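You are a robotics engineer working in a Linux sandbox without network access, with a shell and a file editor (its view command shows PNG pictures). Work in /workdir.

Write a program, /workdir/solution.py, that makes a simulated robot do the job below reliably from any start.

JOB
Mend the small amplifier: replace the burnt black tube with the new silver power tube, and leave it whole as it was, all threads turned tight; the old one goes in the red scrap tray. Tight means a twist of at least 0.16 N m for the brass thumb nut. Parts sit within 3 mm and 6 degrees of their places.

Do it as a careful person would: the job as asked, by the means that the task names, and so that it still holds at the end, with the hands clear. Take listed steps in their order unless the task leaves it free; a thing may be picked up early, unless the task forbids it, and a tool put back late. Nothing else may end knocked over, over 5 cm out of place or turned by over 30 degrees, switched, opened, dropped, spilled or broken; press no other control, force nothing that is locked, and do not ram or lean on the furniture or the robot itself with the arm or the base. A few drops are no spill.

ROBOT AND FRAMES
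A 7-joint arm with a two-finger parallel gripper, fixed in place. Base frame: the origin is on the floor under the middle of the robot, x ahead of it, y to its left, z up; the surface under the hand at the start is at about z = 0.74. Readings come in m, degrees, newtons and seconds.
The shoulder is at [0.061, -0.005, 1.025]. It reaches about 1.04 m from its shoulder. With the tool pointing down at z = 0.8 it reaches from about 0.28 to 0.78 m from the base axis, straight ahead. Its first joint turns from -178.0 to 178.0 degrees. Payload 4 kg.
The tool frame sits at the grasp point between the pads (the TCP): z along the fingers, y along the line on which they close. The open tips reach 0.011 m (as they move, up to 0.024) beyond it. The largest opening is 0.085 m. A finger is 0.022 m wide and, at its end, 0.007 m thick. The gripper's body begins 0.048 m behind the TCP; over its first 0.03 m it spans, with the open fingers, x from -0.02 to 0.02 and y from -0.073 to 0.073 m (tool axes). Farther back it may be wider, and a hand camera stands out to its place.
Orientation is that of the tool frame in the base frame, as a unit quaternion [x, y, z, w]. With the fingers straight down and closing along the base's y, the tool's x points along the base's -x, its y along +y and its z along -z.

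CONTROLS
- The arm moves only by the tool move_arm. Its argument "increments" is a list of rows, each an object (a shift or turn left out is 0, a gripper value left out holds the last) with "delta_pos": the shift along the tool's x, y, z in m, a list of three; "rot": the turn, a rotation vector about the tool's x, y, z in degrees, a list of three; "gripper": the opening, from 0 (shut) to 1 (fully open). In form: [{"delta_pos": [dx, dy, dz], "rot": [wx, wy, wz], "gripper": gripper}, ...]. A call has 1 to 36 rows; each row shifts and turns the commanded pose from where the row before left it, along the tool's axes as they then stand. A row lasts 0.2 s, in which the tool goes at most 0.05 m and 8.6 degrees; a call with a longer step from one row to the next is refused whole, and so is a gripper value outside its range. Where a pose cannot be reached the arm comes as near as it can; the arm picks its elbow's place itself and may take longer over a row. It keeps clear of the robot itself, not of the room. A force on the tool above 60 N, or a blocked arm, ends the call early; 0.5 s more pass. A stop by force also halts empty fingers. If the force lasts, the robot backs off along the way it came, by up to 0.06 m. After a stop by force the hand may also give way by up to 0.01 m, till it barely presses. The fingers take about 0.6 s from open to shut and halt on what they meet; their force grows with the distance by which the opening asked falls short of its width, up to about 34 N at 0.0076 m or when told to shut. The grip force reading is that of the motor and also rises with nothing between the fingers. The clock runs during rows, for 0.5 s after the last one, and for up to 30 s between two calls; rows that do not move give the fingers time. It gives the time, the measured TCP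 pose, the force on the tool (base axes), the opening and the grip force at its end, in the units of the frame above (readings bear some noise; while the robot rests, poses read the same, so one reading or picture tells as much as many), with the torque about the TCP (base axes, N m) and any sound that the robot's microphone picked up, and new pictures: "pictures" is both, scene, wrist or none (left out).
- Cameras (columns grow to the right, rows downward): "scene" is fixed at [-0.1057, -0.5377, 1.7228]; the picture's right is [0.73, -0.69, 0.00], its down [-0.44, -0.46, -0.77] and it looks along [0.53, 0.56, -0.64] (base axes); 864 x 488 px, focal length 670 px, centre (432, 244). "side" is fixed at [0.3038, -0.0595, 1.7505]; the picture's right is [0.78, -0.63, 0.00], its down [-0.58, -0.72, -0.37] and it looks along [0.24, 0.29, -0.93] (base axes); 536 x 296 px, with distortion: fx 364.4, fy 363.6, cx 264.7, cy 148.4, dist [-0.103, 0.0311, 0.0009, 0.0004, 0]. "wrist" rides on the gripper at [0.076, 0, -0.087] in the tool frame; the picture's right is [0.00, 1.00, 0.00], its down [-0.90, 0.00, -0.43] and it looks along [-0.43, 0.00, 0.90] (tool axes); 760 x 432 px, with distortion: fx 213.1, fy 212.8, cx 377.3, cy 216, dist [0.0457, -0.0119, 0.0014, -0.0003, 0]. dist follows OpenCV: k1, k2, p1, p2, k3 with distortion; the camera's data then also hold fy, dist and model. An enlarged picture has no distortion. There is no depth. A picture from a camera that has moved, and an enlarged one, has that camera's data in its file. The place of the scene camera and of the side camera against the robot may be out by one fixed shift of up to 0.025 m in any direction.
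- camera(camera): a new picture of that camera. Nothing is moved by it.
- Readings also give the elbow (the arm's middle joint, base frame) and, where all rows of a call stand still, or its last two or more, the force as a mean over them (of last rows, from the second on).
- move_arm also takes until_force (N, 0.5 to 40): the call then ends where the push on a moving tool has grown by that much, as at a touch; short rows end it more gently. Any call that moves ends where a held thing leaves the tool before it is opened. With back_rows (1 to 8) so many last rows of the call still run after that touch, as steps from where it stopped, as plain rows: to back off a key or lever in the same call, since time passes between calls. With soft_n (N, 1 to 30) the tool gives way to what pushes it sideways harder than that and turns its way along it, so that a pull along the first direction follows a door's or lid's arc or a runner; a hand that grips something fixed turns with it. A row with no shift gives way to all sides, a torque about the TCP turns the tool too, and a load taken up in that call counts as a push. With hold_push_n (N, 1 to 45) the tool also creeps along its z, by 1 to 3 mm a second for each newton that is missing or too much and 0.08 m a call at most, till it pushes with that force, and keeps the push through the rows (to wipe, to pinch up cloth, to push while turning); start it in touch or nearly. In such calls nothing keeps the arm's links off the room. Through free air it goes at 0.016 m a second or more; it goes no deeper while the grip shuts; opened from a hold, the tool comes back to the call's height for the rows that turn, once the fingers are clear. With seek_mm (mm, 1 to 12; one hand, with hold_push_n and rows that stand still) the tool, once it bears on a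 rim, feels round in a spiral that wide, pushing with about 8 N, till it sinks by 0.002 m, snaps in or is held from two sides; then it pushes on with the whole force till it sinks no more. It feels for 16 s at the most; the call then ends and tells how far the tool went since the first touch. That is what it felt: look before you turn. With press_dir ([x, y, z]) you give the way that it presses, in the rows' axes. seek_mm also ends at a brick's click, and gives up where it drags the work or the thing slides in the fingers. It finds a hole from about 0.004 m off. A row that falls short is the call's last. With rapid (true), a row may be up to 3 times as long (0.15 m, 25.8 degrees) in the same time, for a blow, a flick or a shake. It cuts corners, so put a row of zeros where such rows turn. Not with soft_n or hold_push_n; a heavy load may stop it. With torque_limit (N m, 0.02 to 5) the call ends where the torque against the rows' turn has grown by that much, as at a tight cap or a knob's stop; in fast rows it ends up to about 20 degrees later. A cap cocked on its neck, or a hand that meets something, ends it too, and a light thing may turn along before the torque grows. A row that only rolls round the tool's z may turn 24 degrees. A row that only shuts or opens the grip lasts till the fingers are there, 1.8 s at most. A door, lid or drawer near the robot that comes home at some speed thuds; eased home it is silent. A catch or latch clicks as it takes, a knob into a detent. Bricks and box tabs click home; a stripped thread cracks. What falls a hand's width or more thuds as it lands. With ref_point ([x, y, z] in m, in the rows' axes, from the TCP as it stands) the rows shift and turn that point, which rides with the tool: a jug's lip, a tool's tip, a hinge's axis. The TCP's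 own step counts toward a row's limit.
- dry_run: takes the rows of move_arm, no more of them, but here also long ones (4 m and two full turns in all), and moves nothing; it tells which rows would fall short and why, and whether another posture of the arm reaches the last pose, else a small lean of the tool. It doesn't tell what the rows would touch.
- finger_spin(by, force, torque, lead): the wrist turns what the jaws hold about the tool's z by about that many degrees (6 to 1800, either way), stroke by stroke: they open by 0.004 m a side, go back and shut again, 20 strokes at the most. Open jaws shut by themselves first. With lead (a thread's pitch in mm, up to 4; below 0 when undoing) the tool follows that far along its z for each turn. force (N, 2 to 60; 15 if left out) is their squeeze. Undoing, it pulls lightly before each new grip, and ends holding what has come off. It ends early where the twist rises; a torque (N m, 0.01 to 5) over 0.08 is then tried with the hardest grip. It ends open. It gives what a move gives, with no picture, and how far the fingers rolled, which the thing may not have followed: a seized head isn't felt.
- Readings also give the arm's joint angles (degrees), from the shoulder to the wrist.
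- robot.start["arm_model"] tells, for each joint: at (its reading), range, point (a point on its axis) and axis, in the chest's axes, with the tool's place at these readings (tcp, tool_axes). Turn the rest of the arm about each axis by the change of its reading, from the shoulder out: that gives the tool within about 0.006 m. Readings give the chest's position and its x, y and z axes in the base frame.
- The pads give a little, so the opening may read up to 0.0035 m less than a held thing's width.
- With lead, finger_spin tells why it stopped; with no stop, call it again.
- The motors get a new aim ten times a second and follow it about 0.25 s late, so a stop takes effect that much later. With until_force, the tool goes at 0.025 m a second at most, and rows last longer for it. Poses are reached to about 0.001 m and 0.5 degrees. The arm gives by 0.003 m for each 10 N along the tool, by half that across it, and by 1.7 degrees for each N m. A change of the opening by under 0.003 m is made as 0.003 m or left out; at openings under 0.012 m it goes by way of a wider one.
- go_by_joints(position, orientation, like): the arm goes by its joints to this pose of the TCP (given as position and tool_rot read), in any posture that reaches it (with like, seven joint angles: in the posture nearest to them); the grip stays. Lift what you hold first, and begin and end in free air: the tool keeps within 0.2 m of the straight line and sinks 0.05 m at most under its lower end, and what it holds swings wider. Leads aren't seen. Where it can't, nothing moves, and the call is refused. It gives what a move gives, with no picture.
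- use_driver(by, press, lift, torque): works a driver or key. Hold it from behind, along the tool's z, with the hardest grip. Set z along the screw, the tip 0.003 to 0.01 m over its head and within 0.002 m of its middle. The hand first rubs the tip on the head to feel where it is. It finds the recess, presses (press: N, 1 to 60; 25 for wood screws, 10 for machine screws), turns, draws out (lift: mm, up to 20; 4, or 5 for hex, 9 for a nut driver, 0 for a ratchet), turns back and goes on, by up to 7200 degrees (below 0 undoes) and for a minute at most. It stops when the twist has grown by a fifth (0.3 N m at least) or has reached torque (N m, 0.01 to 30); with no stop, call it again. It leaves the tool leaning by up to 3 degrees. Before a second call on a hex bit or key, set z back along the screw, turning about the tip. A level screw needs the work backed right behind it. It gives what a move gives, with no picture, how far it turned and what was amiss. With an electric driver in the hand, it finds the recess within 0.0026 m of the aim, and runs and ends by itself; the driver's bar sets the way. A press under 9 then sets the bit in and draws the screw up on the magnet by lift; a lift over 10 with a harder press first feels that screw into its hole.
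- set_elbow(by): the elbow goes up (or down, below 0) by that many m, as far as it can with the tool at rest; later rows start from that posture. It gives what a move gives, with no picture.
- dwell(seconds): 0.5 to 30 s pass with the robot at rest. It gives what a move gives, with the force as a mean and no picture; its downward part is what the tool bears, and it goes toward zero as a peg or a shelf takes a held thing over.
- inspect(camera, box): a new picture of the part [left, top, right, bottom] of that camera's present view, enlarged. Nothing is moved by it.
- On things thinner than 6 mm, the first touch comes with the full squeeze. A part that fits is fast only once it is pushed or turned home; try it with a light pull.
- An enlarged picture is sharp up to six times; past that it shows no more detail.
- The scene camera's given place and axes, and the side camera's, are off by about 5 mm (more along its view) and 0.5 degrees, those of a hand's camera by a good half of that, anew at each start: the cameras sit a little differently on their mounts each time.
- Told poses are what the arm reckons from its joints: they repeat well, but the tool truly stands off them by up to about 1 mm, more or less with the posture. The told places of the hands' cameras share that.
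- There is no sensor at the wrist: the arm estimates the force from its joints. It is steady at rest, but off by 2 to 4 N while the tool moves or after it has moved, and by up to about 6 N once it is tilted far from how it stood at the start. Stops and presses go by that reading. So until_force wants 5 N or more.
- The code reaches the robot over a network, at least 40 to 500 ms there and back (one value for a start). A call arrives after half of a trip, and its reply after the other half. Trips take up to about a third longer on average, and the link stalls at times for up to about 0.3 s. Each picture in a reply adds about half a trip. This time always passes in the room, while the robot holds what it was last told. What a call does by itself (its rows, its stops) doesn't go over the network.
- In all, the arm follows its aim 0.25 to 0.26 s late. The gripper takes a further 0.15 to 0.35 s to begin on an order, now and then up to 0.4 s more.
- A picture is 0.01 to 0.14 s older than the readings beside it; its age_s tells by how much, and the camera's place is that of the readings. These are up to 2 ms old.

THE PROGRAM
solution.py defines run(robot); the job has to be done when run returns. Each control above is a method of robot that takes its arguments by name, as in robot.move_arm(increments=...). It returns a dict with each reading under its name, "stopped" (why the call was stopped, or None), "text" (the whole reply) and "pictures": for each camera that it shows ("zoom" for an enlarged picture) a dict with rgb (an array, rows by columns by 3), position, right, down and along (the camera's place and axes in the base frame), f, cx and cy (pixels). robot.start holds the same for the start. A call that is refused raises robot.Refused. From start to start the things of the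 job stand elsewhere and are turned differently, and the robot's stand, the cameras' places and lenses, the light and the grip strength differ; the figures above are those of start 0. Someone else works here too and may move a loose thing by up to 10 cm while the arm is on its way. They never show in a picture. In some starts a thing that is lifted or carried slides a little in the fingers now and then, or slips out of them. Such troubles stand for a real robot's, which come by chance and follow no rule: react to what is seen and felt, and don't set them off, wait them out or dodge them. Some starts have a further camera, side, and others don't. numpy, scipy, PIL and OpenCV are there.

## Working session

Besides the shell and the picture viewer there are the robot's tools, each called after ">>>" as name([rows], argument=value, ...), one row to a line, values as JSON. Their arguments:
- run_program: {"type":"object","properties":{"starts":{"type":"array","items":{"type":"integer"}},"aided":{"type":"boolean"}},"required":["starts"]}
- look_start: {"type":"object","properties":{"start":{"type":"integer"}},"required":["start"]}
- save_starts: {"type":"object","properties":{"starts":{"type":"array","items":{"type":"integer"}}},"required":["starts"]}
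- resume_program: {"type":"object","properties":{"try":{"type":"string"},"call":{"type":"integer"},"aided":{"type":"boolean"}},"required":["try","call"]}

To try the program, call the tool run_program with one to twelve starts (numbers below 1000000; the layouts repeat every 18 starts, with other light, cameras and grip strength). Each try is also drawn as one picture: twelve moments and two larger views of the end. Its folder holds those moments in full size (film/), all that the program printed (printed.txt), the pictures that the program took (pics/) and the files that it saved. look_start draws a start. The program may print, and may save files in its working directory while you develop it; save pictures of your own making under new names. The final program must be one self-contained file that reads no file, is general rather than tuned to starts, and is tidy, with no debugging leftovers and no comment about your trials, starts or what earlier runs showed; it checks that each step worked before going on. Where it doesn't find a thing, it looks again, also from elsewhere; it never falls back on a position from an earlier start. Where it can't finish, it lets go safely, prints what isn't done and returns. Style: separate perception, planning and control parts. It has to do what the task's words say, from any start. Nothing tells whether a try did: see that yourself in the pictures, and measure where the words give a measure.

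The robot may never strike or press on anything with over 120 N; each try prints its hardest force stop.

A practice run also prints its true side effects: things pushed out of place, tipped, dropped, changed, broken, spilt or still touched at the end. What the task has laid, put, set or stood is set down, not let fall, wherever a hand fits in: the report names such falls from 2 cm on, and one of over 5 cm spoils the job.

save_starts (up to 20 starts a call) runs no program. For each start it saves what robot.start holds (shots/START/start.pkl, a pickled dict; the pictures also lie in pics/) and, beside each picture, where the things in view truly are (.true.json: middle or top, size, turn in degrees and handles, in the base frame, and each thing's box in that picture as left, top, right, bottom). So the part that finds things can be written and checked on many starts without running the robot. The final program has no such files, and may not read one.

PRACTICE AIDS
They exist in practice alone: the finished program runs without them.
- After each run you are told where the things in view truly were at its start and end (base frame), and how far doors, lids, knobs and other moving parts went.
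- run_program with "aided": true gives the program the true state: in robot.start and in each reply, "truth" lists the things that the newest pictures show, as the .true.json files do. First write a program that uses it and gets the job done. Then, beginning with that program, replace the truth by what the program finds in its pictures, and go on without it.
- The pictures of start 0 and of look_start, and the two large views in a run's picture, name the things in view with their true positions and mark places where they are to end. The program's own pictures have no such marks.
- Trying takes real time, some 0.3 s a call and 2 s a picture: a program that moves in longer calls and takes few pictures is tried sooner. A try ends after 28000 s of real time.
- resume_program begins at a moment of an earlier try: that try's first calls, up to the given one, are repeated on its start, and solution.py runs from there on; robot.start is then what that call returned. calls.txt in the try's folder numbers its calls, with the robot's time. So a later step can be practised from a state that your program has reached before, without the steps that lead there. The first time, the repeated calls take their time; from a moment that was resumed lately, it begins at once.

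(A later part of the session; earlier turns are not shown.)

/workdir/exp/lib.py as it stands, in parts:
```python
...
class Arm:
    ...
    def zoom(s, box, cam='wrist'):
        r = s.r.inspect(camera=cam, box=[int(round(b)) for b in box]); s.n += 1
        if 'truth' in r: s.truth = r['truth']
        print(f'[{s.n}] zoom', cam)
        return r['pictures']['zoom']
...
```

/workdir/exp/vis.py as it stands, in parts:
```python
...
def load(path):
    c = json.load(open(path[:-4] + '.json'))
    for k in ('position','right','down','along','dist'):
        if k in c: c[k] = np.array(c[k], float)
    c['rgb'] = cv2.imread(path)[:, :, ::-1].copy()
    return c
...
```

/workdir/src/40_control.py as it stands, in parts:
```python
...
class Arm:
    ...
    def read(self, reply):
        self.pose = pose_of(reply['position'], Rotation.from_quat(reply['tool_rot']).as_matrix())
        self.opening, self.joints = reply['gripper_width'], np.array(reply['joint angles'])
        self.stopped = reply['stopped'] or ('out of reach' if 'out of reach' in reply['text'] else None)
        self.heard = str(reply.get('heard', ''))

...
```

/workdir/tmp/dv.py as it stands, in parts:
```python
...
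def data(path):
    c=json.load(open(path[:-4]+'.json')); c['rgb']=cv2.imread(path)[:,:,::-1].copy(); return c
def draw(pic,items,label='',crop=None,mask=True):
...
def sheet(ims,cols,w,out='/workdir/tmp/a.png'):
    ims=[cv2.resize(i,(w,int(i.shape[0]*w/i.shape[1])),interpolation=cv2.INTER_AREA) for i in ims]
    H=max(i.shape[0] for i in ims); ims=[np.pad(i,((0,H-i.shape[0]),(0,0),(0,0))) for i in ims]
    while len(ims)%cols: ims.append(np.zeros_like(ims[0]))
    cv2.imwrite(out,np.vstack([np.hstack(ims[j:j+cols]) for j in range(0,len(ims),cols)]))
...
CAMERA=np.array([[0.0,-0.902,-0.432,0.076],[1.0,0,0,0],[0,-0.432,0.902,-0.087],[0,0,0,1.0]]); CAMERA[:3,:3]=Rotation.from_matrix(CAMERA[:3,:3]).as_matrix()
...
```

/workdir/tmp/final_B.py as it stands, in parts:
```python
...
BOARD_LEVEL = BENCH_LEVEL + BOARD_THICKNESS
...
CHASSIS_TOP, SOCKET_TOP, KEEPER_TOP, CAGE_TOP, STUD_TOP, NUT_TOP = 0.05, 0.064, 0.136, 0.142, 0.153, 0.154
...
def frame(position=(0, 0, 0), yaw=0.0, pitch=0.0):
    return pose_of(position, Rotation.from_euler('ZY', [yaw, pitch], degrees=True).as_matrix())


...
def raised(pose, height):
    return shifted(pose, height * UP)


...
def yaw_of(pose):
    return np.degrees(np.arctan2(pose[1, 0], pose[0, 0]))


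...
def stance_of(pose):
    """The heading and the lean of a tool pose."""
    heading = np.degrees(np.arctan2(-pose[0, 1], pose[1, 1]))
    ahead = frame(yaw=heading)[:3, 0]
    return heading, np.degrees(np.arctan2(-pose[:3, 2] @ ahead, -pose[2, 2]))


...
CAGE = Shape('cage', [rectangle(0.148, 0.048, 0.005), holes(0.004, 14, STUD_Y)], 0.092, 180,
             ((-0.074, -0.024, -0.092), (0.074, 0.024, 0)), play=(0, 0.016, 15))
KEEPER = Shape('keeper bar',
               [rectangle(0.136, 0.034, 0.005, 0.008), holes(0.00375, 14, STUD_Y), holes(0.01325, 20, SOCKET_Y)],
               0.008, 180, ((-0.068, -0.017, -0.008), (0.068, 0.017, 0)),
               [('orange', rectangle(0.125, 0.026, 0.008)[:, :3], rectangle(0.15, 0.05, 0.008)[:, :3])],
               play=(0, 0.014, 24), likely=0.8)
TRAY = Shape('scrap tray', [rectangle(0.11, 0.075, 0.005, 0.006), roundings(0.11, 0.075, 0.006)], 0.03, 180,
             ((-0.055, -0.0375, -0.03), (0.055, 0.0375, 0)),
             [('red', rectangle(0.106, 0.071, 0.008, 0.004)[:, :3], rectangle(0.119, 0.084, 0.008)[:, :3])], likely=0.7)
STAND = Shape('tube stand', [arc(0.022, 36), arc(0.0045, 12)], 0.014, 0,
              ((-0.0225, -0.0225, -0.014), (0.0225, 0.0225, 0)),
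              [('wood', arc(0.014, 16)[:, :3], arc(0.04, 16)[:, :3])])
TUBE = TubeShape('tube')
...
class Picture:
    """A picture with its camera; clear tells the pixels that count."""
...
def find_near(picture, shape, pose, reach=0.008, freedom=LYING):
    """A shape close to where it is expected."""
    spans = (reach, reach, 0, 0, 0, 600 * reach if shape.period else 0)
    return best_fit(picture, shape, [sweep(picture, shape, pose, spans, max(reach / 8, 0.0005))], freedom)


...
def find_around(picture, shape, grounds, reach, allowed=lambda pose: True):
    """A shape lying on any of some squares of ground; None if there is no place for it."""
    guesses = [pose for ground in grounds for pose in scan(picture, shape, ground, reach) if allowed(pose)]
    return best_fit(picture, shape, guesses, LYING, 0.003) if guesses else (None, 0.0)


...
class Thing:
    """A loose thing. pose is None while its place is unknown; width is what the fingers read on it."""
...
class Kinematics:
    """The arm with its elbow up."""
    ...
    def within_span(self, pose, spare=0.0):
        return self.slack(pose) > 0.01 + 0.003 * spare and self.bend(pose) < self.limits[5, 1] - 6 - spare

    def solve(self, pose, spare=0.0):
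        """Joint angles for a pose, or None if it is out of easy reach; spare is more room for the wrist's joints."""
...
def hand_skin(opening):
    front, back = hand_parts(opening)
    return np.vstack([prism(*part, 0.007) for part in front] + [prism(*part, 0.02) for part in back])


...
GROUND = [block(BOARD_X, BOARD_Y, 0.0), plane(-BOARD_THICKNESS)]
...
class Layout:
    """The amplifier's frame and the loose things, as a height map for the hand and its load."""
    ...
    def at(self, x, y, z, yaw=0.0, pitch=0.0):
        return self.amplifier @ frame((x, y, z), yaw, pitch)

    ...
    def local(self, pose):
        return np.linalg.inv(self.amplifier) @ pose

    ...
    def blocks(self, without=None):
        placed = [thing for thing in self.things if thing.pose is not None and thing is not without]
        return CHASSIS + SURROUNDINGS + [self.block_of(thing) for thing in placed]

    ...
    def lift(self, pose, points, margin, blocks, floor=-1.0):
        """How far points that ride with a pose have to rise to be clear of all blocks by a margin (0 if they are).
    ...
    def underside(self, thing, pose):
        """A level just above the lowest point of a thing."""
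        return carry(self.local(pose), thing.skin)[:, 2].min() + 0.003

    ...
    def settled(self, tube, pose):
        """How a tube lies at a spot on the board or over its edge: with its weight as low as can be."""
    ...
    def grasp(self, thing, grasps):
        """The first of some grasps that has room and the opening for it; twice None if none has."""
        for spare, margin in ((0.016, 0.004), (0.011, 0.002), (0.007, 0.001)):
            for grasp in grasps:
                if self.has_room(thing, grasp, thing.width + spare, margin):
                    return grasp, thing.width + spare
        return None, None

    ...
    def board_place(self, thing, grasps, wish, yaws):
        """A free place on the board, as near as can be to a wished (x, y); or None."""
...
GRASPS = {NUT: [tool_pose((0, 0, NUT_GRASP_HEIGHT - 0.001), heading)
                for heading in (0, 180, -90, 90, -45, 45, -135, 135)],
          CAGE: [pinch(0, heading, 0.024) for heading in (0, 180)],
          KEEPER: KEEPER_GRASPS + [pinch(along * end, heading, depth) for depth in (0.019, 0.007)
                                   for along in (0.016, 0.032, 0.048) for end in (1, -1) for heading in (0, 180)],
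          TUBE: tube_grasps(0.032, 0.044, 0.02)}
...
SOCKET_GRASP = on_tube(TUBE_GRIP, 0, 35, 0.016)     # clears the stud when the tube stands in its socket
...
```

View /workdir/runs/033_start80/film.png

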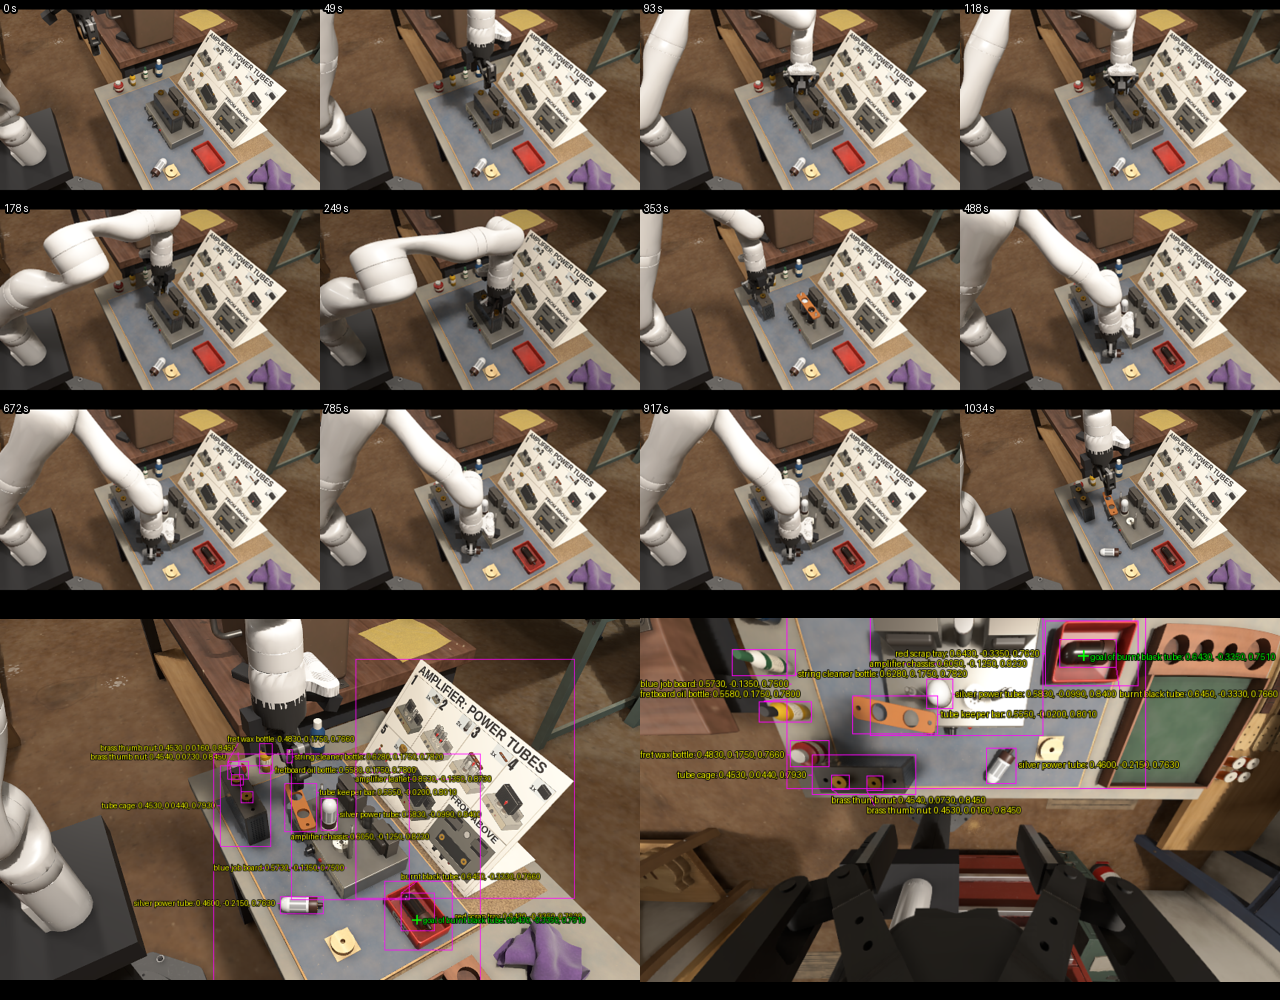

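```bash
cd /workdir; ls runs/033_start80/pics | wc -l;  ls runs/033_start80/pics | tr '\n' ' ' | cut -c1-3000; cat tmp/dv.py; cat tmp/lg.sh
```

```text
254
000_scene.json 000_scene.png 000_side.json 000_side.png 000_wrist.json 000_wrist.png 003_wrist.json 003_wrist.png 004_zoom.json 004_zoom.png 007_zoom.json 007_zoom.png 009_zoom.json 009_zoom.png 012_zoom.json 012_zoom.png 014_zoom.json 014_zoom.png 017_zoom.json 017_zoom.png 019_zoom.json 019_zoom.png 022_zoom.json 022_zoom.png 025_zoom.json 025_zoom.png 099_zoom.json 099_zoom.png 106_zoom.json 106_zoom.png 173_zoom.json 173_zoom.png 179_zoom.json 179_zoom.png 182_zoom.json 182_zoom.png 189_zoom.json 189_zoom.png 192_zoom.json 192_zoom.png 198_zoom.json 198_zoom.png 200_zoom.json 200_zoom.png 202_zoom.json 202_zoom.png 210_zoom.json 210_zoom.png 212_zoom.json 212_zoom.png 219_zoom.json 219_zoom.png 229_zoom.json 229_zoom.png 230_zoom.json 230_zoom.png 233_zoom.json 233_zoom.png 241_zoom.json 241_zoom.png 244_zoom.json 244_zoom.png 247_zoom.json 247_zoom.png 255_zoom.json 255_zoom.png 257_zoom.json 257_zoom.png 263_zoom.json 263_zoom.png 265_zoom.json 265_zoom.png 273_zoom.json 273_zoom.png 275_zoom.json 275_zoom.png 281_zoom.json 281_zoom.png 283_zoom.json 283_zoom.png 291_zoom.json 291_zoom.png 293_zoom.json 293_zoom.png 299_zoom.json 299_zoom.png 301_zoom.json 301_zoom.png 309_zoom.json 309_zoom.png 311_zoom.json 311_zoom.png 317_zoom.json 317_zoom.png 320_zoom.json 320_zoom.png 327_zoom.json 327_zoom.png 329_zoom.json 329_zoom.png 336_zoom.json 336_zoom.png 338_zoom.json 338_zoom.png 345_zoom.json 345_zoom.png 347_zoom.json 347_zoom.png 353_zoom.json 353_zoom.png 356_zoom.json 356_zoom.png 363_zoom.json 363_zoom.png 365_zoom.json 365_zoom.png 371_zoom.json 371_zoom.png 373_zoom.json 373_zoom.png 381_zoom.json 381_zoom.png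 383_zoom.json 383_zoom.png 389_zoom.json 389_zoom.png 392_zoom.json 392_zoom.png 399_zoom.json 399_zoom.png 401_zoom.json 401_zoom.png 408_zoom.json 408_zoom.png 410_zoom.json 410_zoom.png 417_zoom.json 417_zoom.png 419_zoom.json 419_zoom.png 425_zoom.json 425_zoom.png 427_zoom.json 427_zoom.png 435_zoom.json 435_zoom.png 437_zoom.json 437_zoom.png 443_zoom.json 443_zoom.png 445_zoom.json 445_zoom.png 452_zoom.json 452_zoom.png 454_zoom.json 454_zoom.png 460_zoom.json 460_zoom.png 464_zoom.json 464_zoom.png 471_zoom.json 471_zoom.png 473_zoom.json 473_zoom.png 479_zoom.json 479_zoom.png 481_zoom.json 481_zoom.png 488_zoom.json 488_zoom.png 490_zoom.json 490_zoom.png 497_zoom.json 497_zoom.png 499_zoom.json 499_zoom.png 506_zoom.json 506_zoom.png 508_zoom.json 508_zoom.png 514_zoom.json 514_zoom.png 516_zoom.json 516_zoom.png 524_zoom.json 524_zoom.png 526_zoom.json 526_zoom.png 532_zoom.json 532_zoom.png 535_zoom.json 535_zoom.png 542_zoom.json 542_zoom.png 544_zoom.json 544_zoom.png 550_zoom.json 550_zoom.png 552_zoom.json 552_zoom.png 560_zoom.json 560_zoom.png 562_zoom.json 562_zoom.png 568_zoom.json 568_zoom.png 570_zoom.json 570_zoom.png 577_zoom.json 577_zoom.png 579_zoom.json 579_zoom.png 585_zoom.json 585_zoom.png 587_zoom.json 587_zoom.png 595_zoom.json 595_zoom.png 597_zoom.json 597_zoom.png 603_zoom.json 603_zoom.p
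import json,glob,sys,time,pickle
import numpy as np, cv2
np.set_printoptions(precision=2,suppress=True,linewidth=220)
for f in sorted(glob.glob('/workdir/src/[0-7]*.py')): exec(compile(open(f).read(),f,'exec'))
def data(path):
    c=json.load(open(path[:-4]+'.json')); c['rgb']=cv2.imread(path)[:,:,::-1].copy(); return c
def draw(pic,items,label='',crop=None,mask=True):
    im=pic.image.astype(np.uint8)[:,:,::-1].copy()
    im=(255*(im/255.)**0.7).astype(np.uint8)
    if mask:
        cs,_=cv2.findContours(pic.clear,cv2.RETR_LIST,cv2.CHAIN_APPROX_NONE); cv2.drawContours(im,cs,-1,(255,0,0),1)
    K=2; im=cv2.resize(im,None,fx=K,fy=K,interpolation=cv2.INTER_CUBIC); allp=[]
    for k,(sh,pose) in enumerate(items):
        px,_=pic.trace(pic.outline(sh,pose),pose); allp.append(px)
        for p in px: cv2.circle(im,tuple(int(v) for v in np.rint((p+.5)*K-.5)),2,[(0,255,0),(255,0,255),(0,255,255)][k%3],-1)
    if crop:
        p=np.vstack(allp)*K; c=(p.min(0)+p.max(0))/2; r=np.ptp(p,axis=0).max()*.5*crop+10
        M=np.array([[240/r,0,240-c[0]*240/r],[0,240/r,240-c[1]*240/r]]); im=cv2.warpAffine(im,M,(480,480),flags=cv2.INTER_AREA)
    for i,l in enumerate(label.split('\n')): cv2.putText(im,l,(4,16+18*i),0,0.55,(0,0,0),3); cv2.putText(im,l,(4,16+18*i),0,0.55,(0,255,255),1)
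    return im
def sheet(ims,cols,w,out='/workdir/tmp/a.png'):
    ims=[cv2.resize(i,(w,int(i.shape[0]*w/i.shape[1])),interpolation=cv2.INTER_AREA) for i in ims]
    H=max(i.shape[0] for i in ims); ims=[np.pad(i,((0,H-i.shape[0]),(0,0),(0,0))) for i in ims]
    while len(ims)%cols: ims.append(np.zeros_like(ims[0]))
    cv2.imwrite(out,np.vstack([np.hstack(ims[j:j+cols]) for j in range(0,len(ims),cols)]))
SH={s.name:s for s in (NUT,CAGE,KEEPER,TRAY,STAND,TUBE,STUD,LID)}
def runlog(run):
    d=f'/workdir/runs/{run}'; L=pickle.load(open(glob.glob(d+'/**/log.pkl',recursive=True)[0],'rb'))
    pics=sorted(f for f in glob.glob(d+'/pics/*.png') if not f.split('/')[-1].startswith('000'))
    ns=[int(l.split()[0]) for l in open(d+'/calls.txt') if l.split() and l.split()[0].isdigit() and l.split()[-1] in('inspect','camera')]
    L['pic']=dict(zip(ns[-len(pics):],pics)); return L
CAMERA=np.array([[0.0,-0.902,-0.432,0.076],[1.0,0,0,0],[0,-0.432,0.902,-0.087],[0,0,0,1.0]]); CAMERA[:3,:3]=Rotation.from_matrix(CAMERA[:3,:3]).as_matrix()
def evpic(L,e):
    d=data(L['pic'][e['n']])
    if np.linalg.norm(e['mount'][:3,3])<0.03: return HandPicture(d,Picture(d).pose@np.linalg.inv(CAMERA),CAMERA@e['mount'],e['opening'])
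    return HandPicture(d,e['tool'],e['mount'],e['opening'])
def evdraw(L,e,crop=1.6,extra=()):
    return draw(evpic(L,e),[(SH[e['shape']],e['pose'])]+list(extra),f"{e['n']} {e['shape']} {e['score']:.2f}",crop)
#!/bin/bash
# lg.sh RUN START FROM TO [width]
awk -v a="$3" -v b="$4" '/^== /{k=$2} k>=a && k<=b' /workdir/runs/$1_start$2/printed.txt | grep -v '^ *$' | sed -E 's/ +/ /g; s/\[ /[/g; s/move_arm/mv/; s/ cpu [0-9.]+//; s/ yaw -?[0-9.]+ tilt/ tilt/; s/find_//' | sed -E "s/STOP stopped in row ([0-9]+).*/STOP\1/; s/.until_force.: //" | grep -v "as far as the arm can: row 1$" | cut -c1-${5:-230}
```

>>> save_starts(starts=[77,79,80])

```text
shots/77: start.pkl, pics/000_scene.true.json, pics/000_wrist.true.json, pics/000_side.true.json
shots/79: start.pkl, pics/000_scene.true.json, pics/000_wrist.true.json, pics/000_side.true.json
shots/80: start.pkl, pics/000_scene.true.json, pics/000_wrist.true.json, pics/000_side.true.json
```

```bash
cd /workdir; cat > tmp/r80.py <<'EOF'
exec(open('/workdir/tmp/dv.py').read())
start=pickle.load(open('/workdir/shots/80/start.pkl','rb'))
K=Kinematics(start); L=Layout(K); L.amplifier=frame((0.583,-0.125,BOARD_LEVEL),0)
print('shoulder',K.shoulder,'limits',K.limits.T)
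tube=Thing('t',TUBE,0.0295); tray=Thing('tray',TRAY); stand=Thing('s',STAND); cage=Thing('c',CAGE,0.048); keeper=Thing('k',KEEPER,0.0335); other=Thing('o',TUBE,0.0295)
L.things=[tube,tray,stand,cage,keeper,other]
tray.pose=frame((0.643,-0.335,0.777),90); cage.pose=frame((0.453,0.044,0.839),-90); keeper.pose=frame((0.555,-0.02,0.805),-100); other.pose=L.at(0,0.026,SOCKET_TOP,-90,-90)
ims=[]
pic=Picture(data('/workdir/runs/033_start80/pics/025_zoom.png'))
stand.pose,s=find_around(pic,STAND,[L.at(x,y,0) for x in (-0.13,0.07) for y in (-0.22,-0.01,0.2)],0.11); print('stand',L.local(stand.pose)[:3,3],s)
yaws=(180,-135,135,-150,150,-120,120,-90,90,-45,45,0)
for g in (SOCKET_GRASP,GRASPS[TUBE][0]):
    p=L.board_place(tube,[g,GRASPS[TUBE][0]],(-0.09,-0.12),yaws); print('place',L.local(p)[:3,3],yaw_of(p),K.solve(p@g))
def why(p):
    tube.pose=p; tool=p@SOCKET_GRASP
    return dict(at=L.local(p)[:3,3]*1000,yaw=round(yaw_of(p),1),el=round(np.degrees(np.arcsin(p[2,0])),1),span=K.within_span(raised(tool,0.03)),joints=K.solve(tool),lift=L.lift(tool,hand_skin(0.036),0.001,GROUND+L.blocks(without=tube),L.underside(tube,p)),grasp=L.grasp(tube,[SOCKET_GRASP])[1])
p=L.board_place(tube,[SOCKET_GRASP,GRASPS[TUBE][0]],(-0.09,-0.12),yaws); print(why(p))
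for n in (263,281,299,317):
    pic=Picture(data(f'/workdir/runs/033_start80/pics/{n}_zoom.png'))
    q,s=find_near(pic,TUBE,p,0.012); q,s=find_near(pic,TUBE,L.settled(tube,q)); print(n,round(s,2),why(q)); ims.append(draw(pic,[(TUBE,q)],str(n)))
sheet(ims,2,600)
EOF
python3 tmp/r80.py
```

```text
shoulder [ 0.06 -0.    1.02] limits [[-175. -126. -175.    2. -175. -117. -175.]
 [ 175.  126.  175.  145.  175.  117.  175.]]
stand [-0.09 -0.19  0.01] 1.2836456093173023
place [-0.09 -0.13  0.02] 150.0 [-31.16  40.62   0.   138.33   1.19 -33.95  -0.04]
place [-0.09 -0.11  0.02] 180.0 [-30.53  41.7    0.   102.3   -0.    36.    30.53]
{'at': array([ -90., -130.,   16.]), 'yaw': np.float64(150.0), 'el': np.float64(0.0), 'span': np.True_, 'joints': array([-31.16,  40.62,   0.  , 138.33,   1.19, -33.95,  -0.04]), 'lift': 0.0, 'grasp': 0.0455}
263 0.83 {'at': array([ -87.85, -114.99,   16.08]), 'yaw': np.float64(149.8), 'el': np.float64(-1.5), 'span': np.True_, 'joints': None, 'lift': 0.0, 'grasp': None}
281 0.91 {'at': array([ -85.11, -105.76,   15.88]), 'yaw': np.float64(149.9), 'el': np.float64(-1.5), 'span': np.True_, 'joints': None, 'lift': 0.0, 'grasp': None}
299 0.9 {'at': array([ -90.65, -115.18,   16.09]), 'yaw': np.float64(148.0), 'el': np.float64(-1.5), 'span': np.True_, 'joints': None, 'lift': 0.0, 'grasp': None}
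317 0.91 {'at': array([ -88.52, -108.82,   16.14]), 'yaw': np.float64(149.9), 'el': np.float64(-1.5), 'span': np.True_, 'joints': None, 'lift': 0.0, 'grasp': None}
```

```bash
cd /workdir; sed -n '235,330p' runs/033_start77/calls.txt | awk '{printf "%s:%s ", $1, substr($4,1,4)}'; python3 - <<'EOF'
exec(open('/workdir/tmp/dv.py').read())
fs=[f for f in sorted(glob.glob('/workdir/runs/033_start77/pics/*zoom.png')) if 240<=int(f.split('/')[-1][:3])<=312]
ims=[]
for f in fs:
    im=cv2.imread(f); im=(255*(im/255.)**0.7).astype(np.uint8); cv2.putText(im,f.split('/')[-1][:3],(5,40),0,1.4,(0,255,255),3); ims.append(im)
sheet(ims,4,330)
EOF
```

```text
235:insp 236:move 237:move 238:move 239:move 240:move 241:move 242:insp 243:move 244:insp 245:move 246:move 247:move 248:move 249:move 250:insp 251:move 252:insp 253:move 254:move 255:move 256:move 257:move 258:move 259:insp 260:move 261:insp 262:move 263:move 264:move 265:move 266:move 267:insp 268:move 269:insp 270:move 271:move 272:move 273:move 274:move 275:move 276:insp 277:move 278:insp 279:move 280:move 281:move 282:move 283:move 284:move 285:move 286:move 287:move 288:insp 289:move 290:move 291:move 292:move 293:move 294:move 295:insp 296:move 297:insp 298:insp 299:move 300:insp 301:move 302:move 303:insp 304:move 305:move 306:move 307:move 308:insp 309:move 310:insp 311:move 312:move 313:insp 314:move 315:move 316:move 317:move 318:move 319:move 320:insp 321:move 322:insp 323:insp 324:move 325:insp 326:move 327:move 328:insp 329:move 330:move 
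```

View /workdir/tmp/a.png

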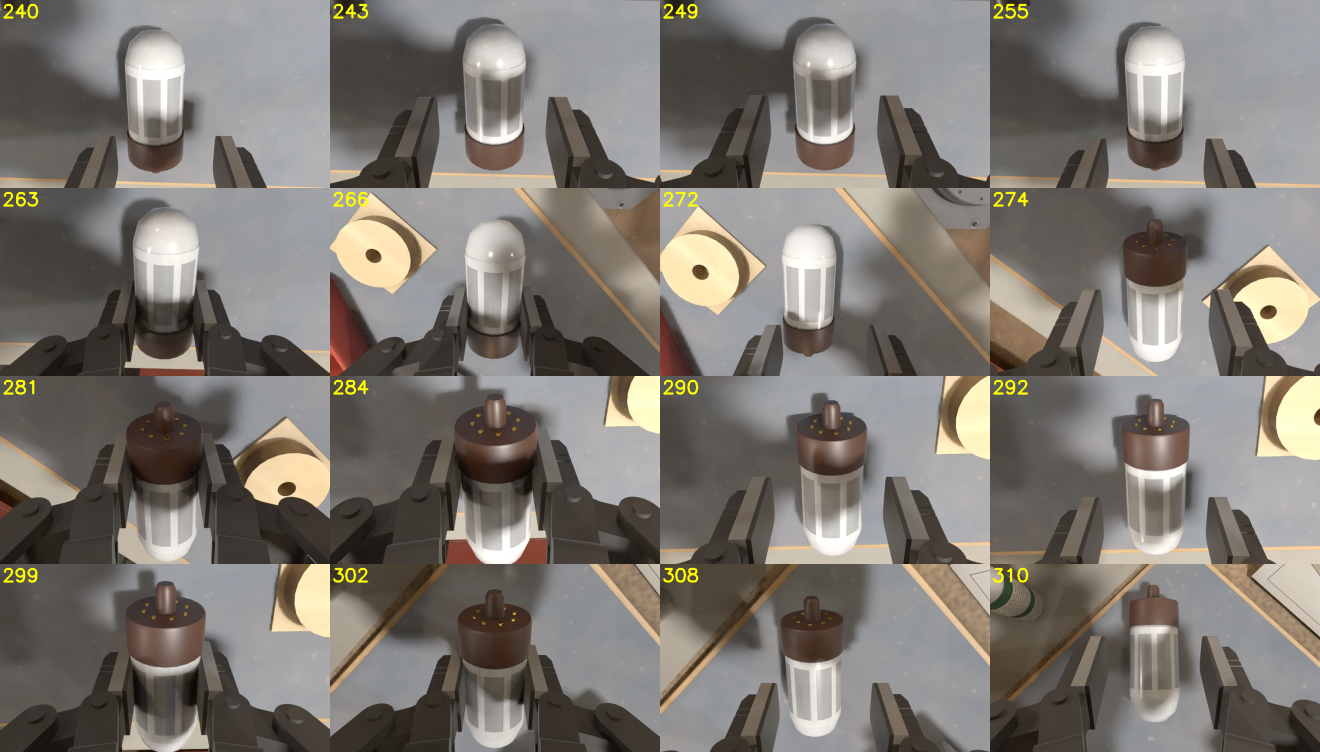

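```bash
cd /workdir; python3 - <<'EOF'
exec(open('/workdir/tmp/dv.py').read())
start=pickle.load(open('/workdir/shots/77/start.pkl','rb')); K=Kinematics(start); L=Layout(K); L.amplifier=frame((0.43,0.324,BOARD_LEVEL),45)
K.limits[3,1]=160
for n in (240,243,249,255,274,292,308,310):
    p=Picture(data(f'/workdir/runs/033_start77/pics/{n}_zoom.png')); tool=p.pose@np.linalg.inv(CAMERA)
    print(n,L.local(tool)[:3,3]*1000,np.array(stance_of(L.local(tool))),K.solve(tool),K.solve(raised(tool,-0.04)))
EOF
ls shots | tr '\n' ' '; cat tmp/t8.py | head -40
```

```text
240 [-117.97  -59.     65.35] [-177.2    -1.23] [ 31.48  31.19   0.   115.63   1.08  34.29  15.43] [ 31.48  36.47   0.   117.12   1.32  27.53  15.15]
243 [-95.89 -52.6   65.17] [-178.04   -1.69] [ 32.8   33.16   0.   111.24   0.38  37.28  13.88] [ 32.8   38.12   0.   112.68   0.44  30.89  13.79]
249 [-95.6 -53.   64.5] [-178.18   -1.78] [ 32.78  33.32   0.   111.12   0.43  37.34  13.72] [ 32.78  38.27   0.   112.53   0.5   30.96  13.62]
255 [-120.63  -54.26   66.13] [-177.78   -1.66] [ 31.99  31.     0.   115.81   0.88  34.77  14.51] [ 31.99  36.29   0.   117.31   1.07  27.98  14.29]
274 [-116.9  -130.03   65.57] [-136.1     1.87] [ 19.98  32.35   0.   112.97  -3.11  34.05  71.49] [ 19.98  37.43   0.   114.43  -3.77  27.53  72.25]
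292 [-123.2  -111.87   65.69] [178.78   1.62] [ 22.8   30.92   0.   116.16  -1.33  31.47  22.12] [ 22.8   36.23   0.   117.66  -1.66  24.65  22.49]
308 [ 89.3  206.86  62.59] [-135.27    0.01] [61.57 52.83  0.   67.78 -0.04 59.4  28.19] [61.57 56.01  0.   69.16 -0.04 54.84 28.19]
310 [ 75.34 201.63  66.72] [-135.4    36.74] [ 50.12  42.22   0.   108.78 -92.58  22.23 126.32] [  50.13   47.38    0.    109.08 -105.55   23.09  140.36]
0 1 10 11 12 13 14 15 16 17 2 3 4 5 6 7 77 79 8 80 9 import sys; argv=sys.argv; sys.argv=sys.argv[:1]
exec(open('/workdir/tmp/map.py').read())
import re,os
from multiprocessing import Pool
YAWS=(180, -135, 135, -150, 150, -120, 120, -90, 90, -45, 45, 0)
def loc(L,p): q=L.local(p); return f"({q[0,3]*1000:.0f},{q[1,3]*1000:.0f},{yaw_of(q):.0f})"
def state(layout):
    for d in sorted(glob.glob('/workdir/runs/0[12]*_start*'),reverse=True):
        n=int(d.split('start')[1]); r=int(d.split('/')[-1][:3])
        if n%18!=layout or r==19: continue
        try:
            lay,st,L=job_from(d.split('/')[-1],10 if r>=20 else 9)
            if len(lay.things)==9 and lay.things[3].pose is not None: return d.split('/')[-1],lay
        except Exception as e: pass
def plan(lay,new):
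    out=loc(lay,new.pose)
    for k in range(4):
        if lay.grasp(new,[SOCKET_GRASP])[0] is not None: return out+' OK'
        g,o=lay.grasp(new,GRASPS[TUBE])
        if g is None: g,o=lay.grasp(new,AWKWARD_GRASPS[TUBE]); out+=' AWK'
        if g is None: return out+' NOGRASP'
        for i,ng in enumerate((SOCKET_GRASP,GRASPS[TUBE][0],g)):
            p=lay.board_place(new,[ng,g],(-.09,-.12),YAWS)
            if p is not None: break
        else: return out+' NOPLACE'
        new.pose=p; out+=f' >{i}'+loc(lay,p)
    return out+' LOOP'
def one(s):
    r=state(s)
    if r is None: return f'{s} none'
    name,lay=r; new=lay.things[6]; rng=np.random.default_rng(s); outs=[]
    p0=new.pose
    for k in range(int(argv[1])):
        t0=time.time()
        if k:
            while True:
                p=lay.at(rng.uniform(-.17,.1),rng.uniform(-.27,.05),.016,rng.uniform(-180,180))
                if lay.on_board(carry(p,new.skin)) and lay.is_free(new,p,[],.008): break
            new.pose=p
        outs.append(plan(lay,new)+f' {time.time()-t0:.0f}s')
```

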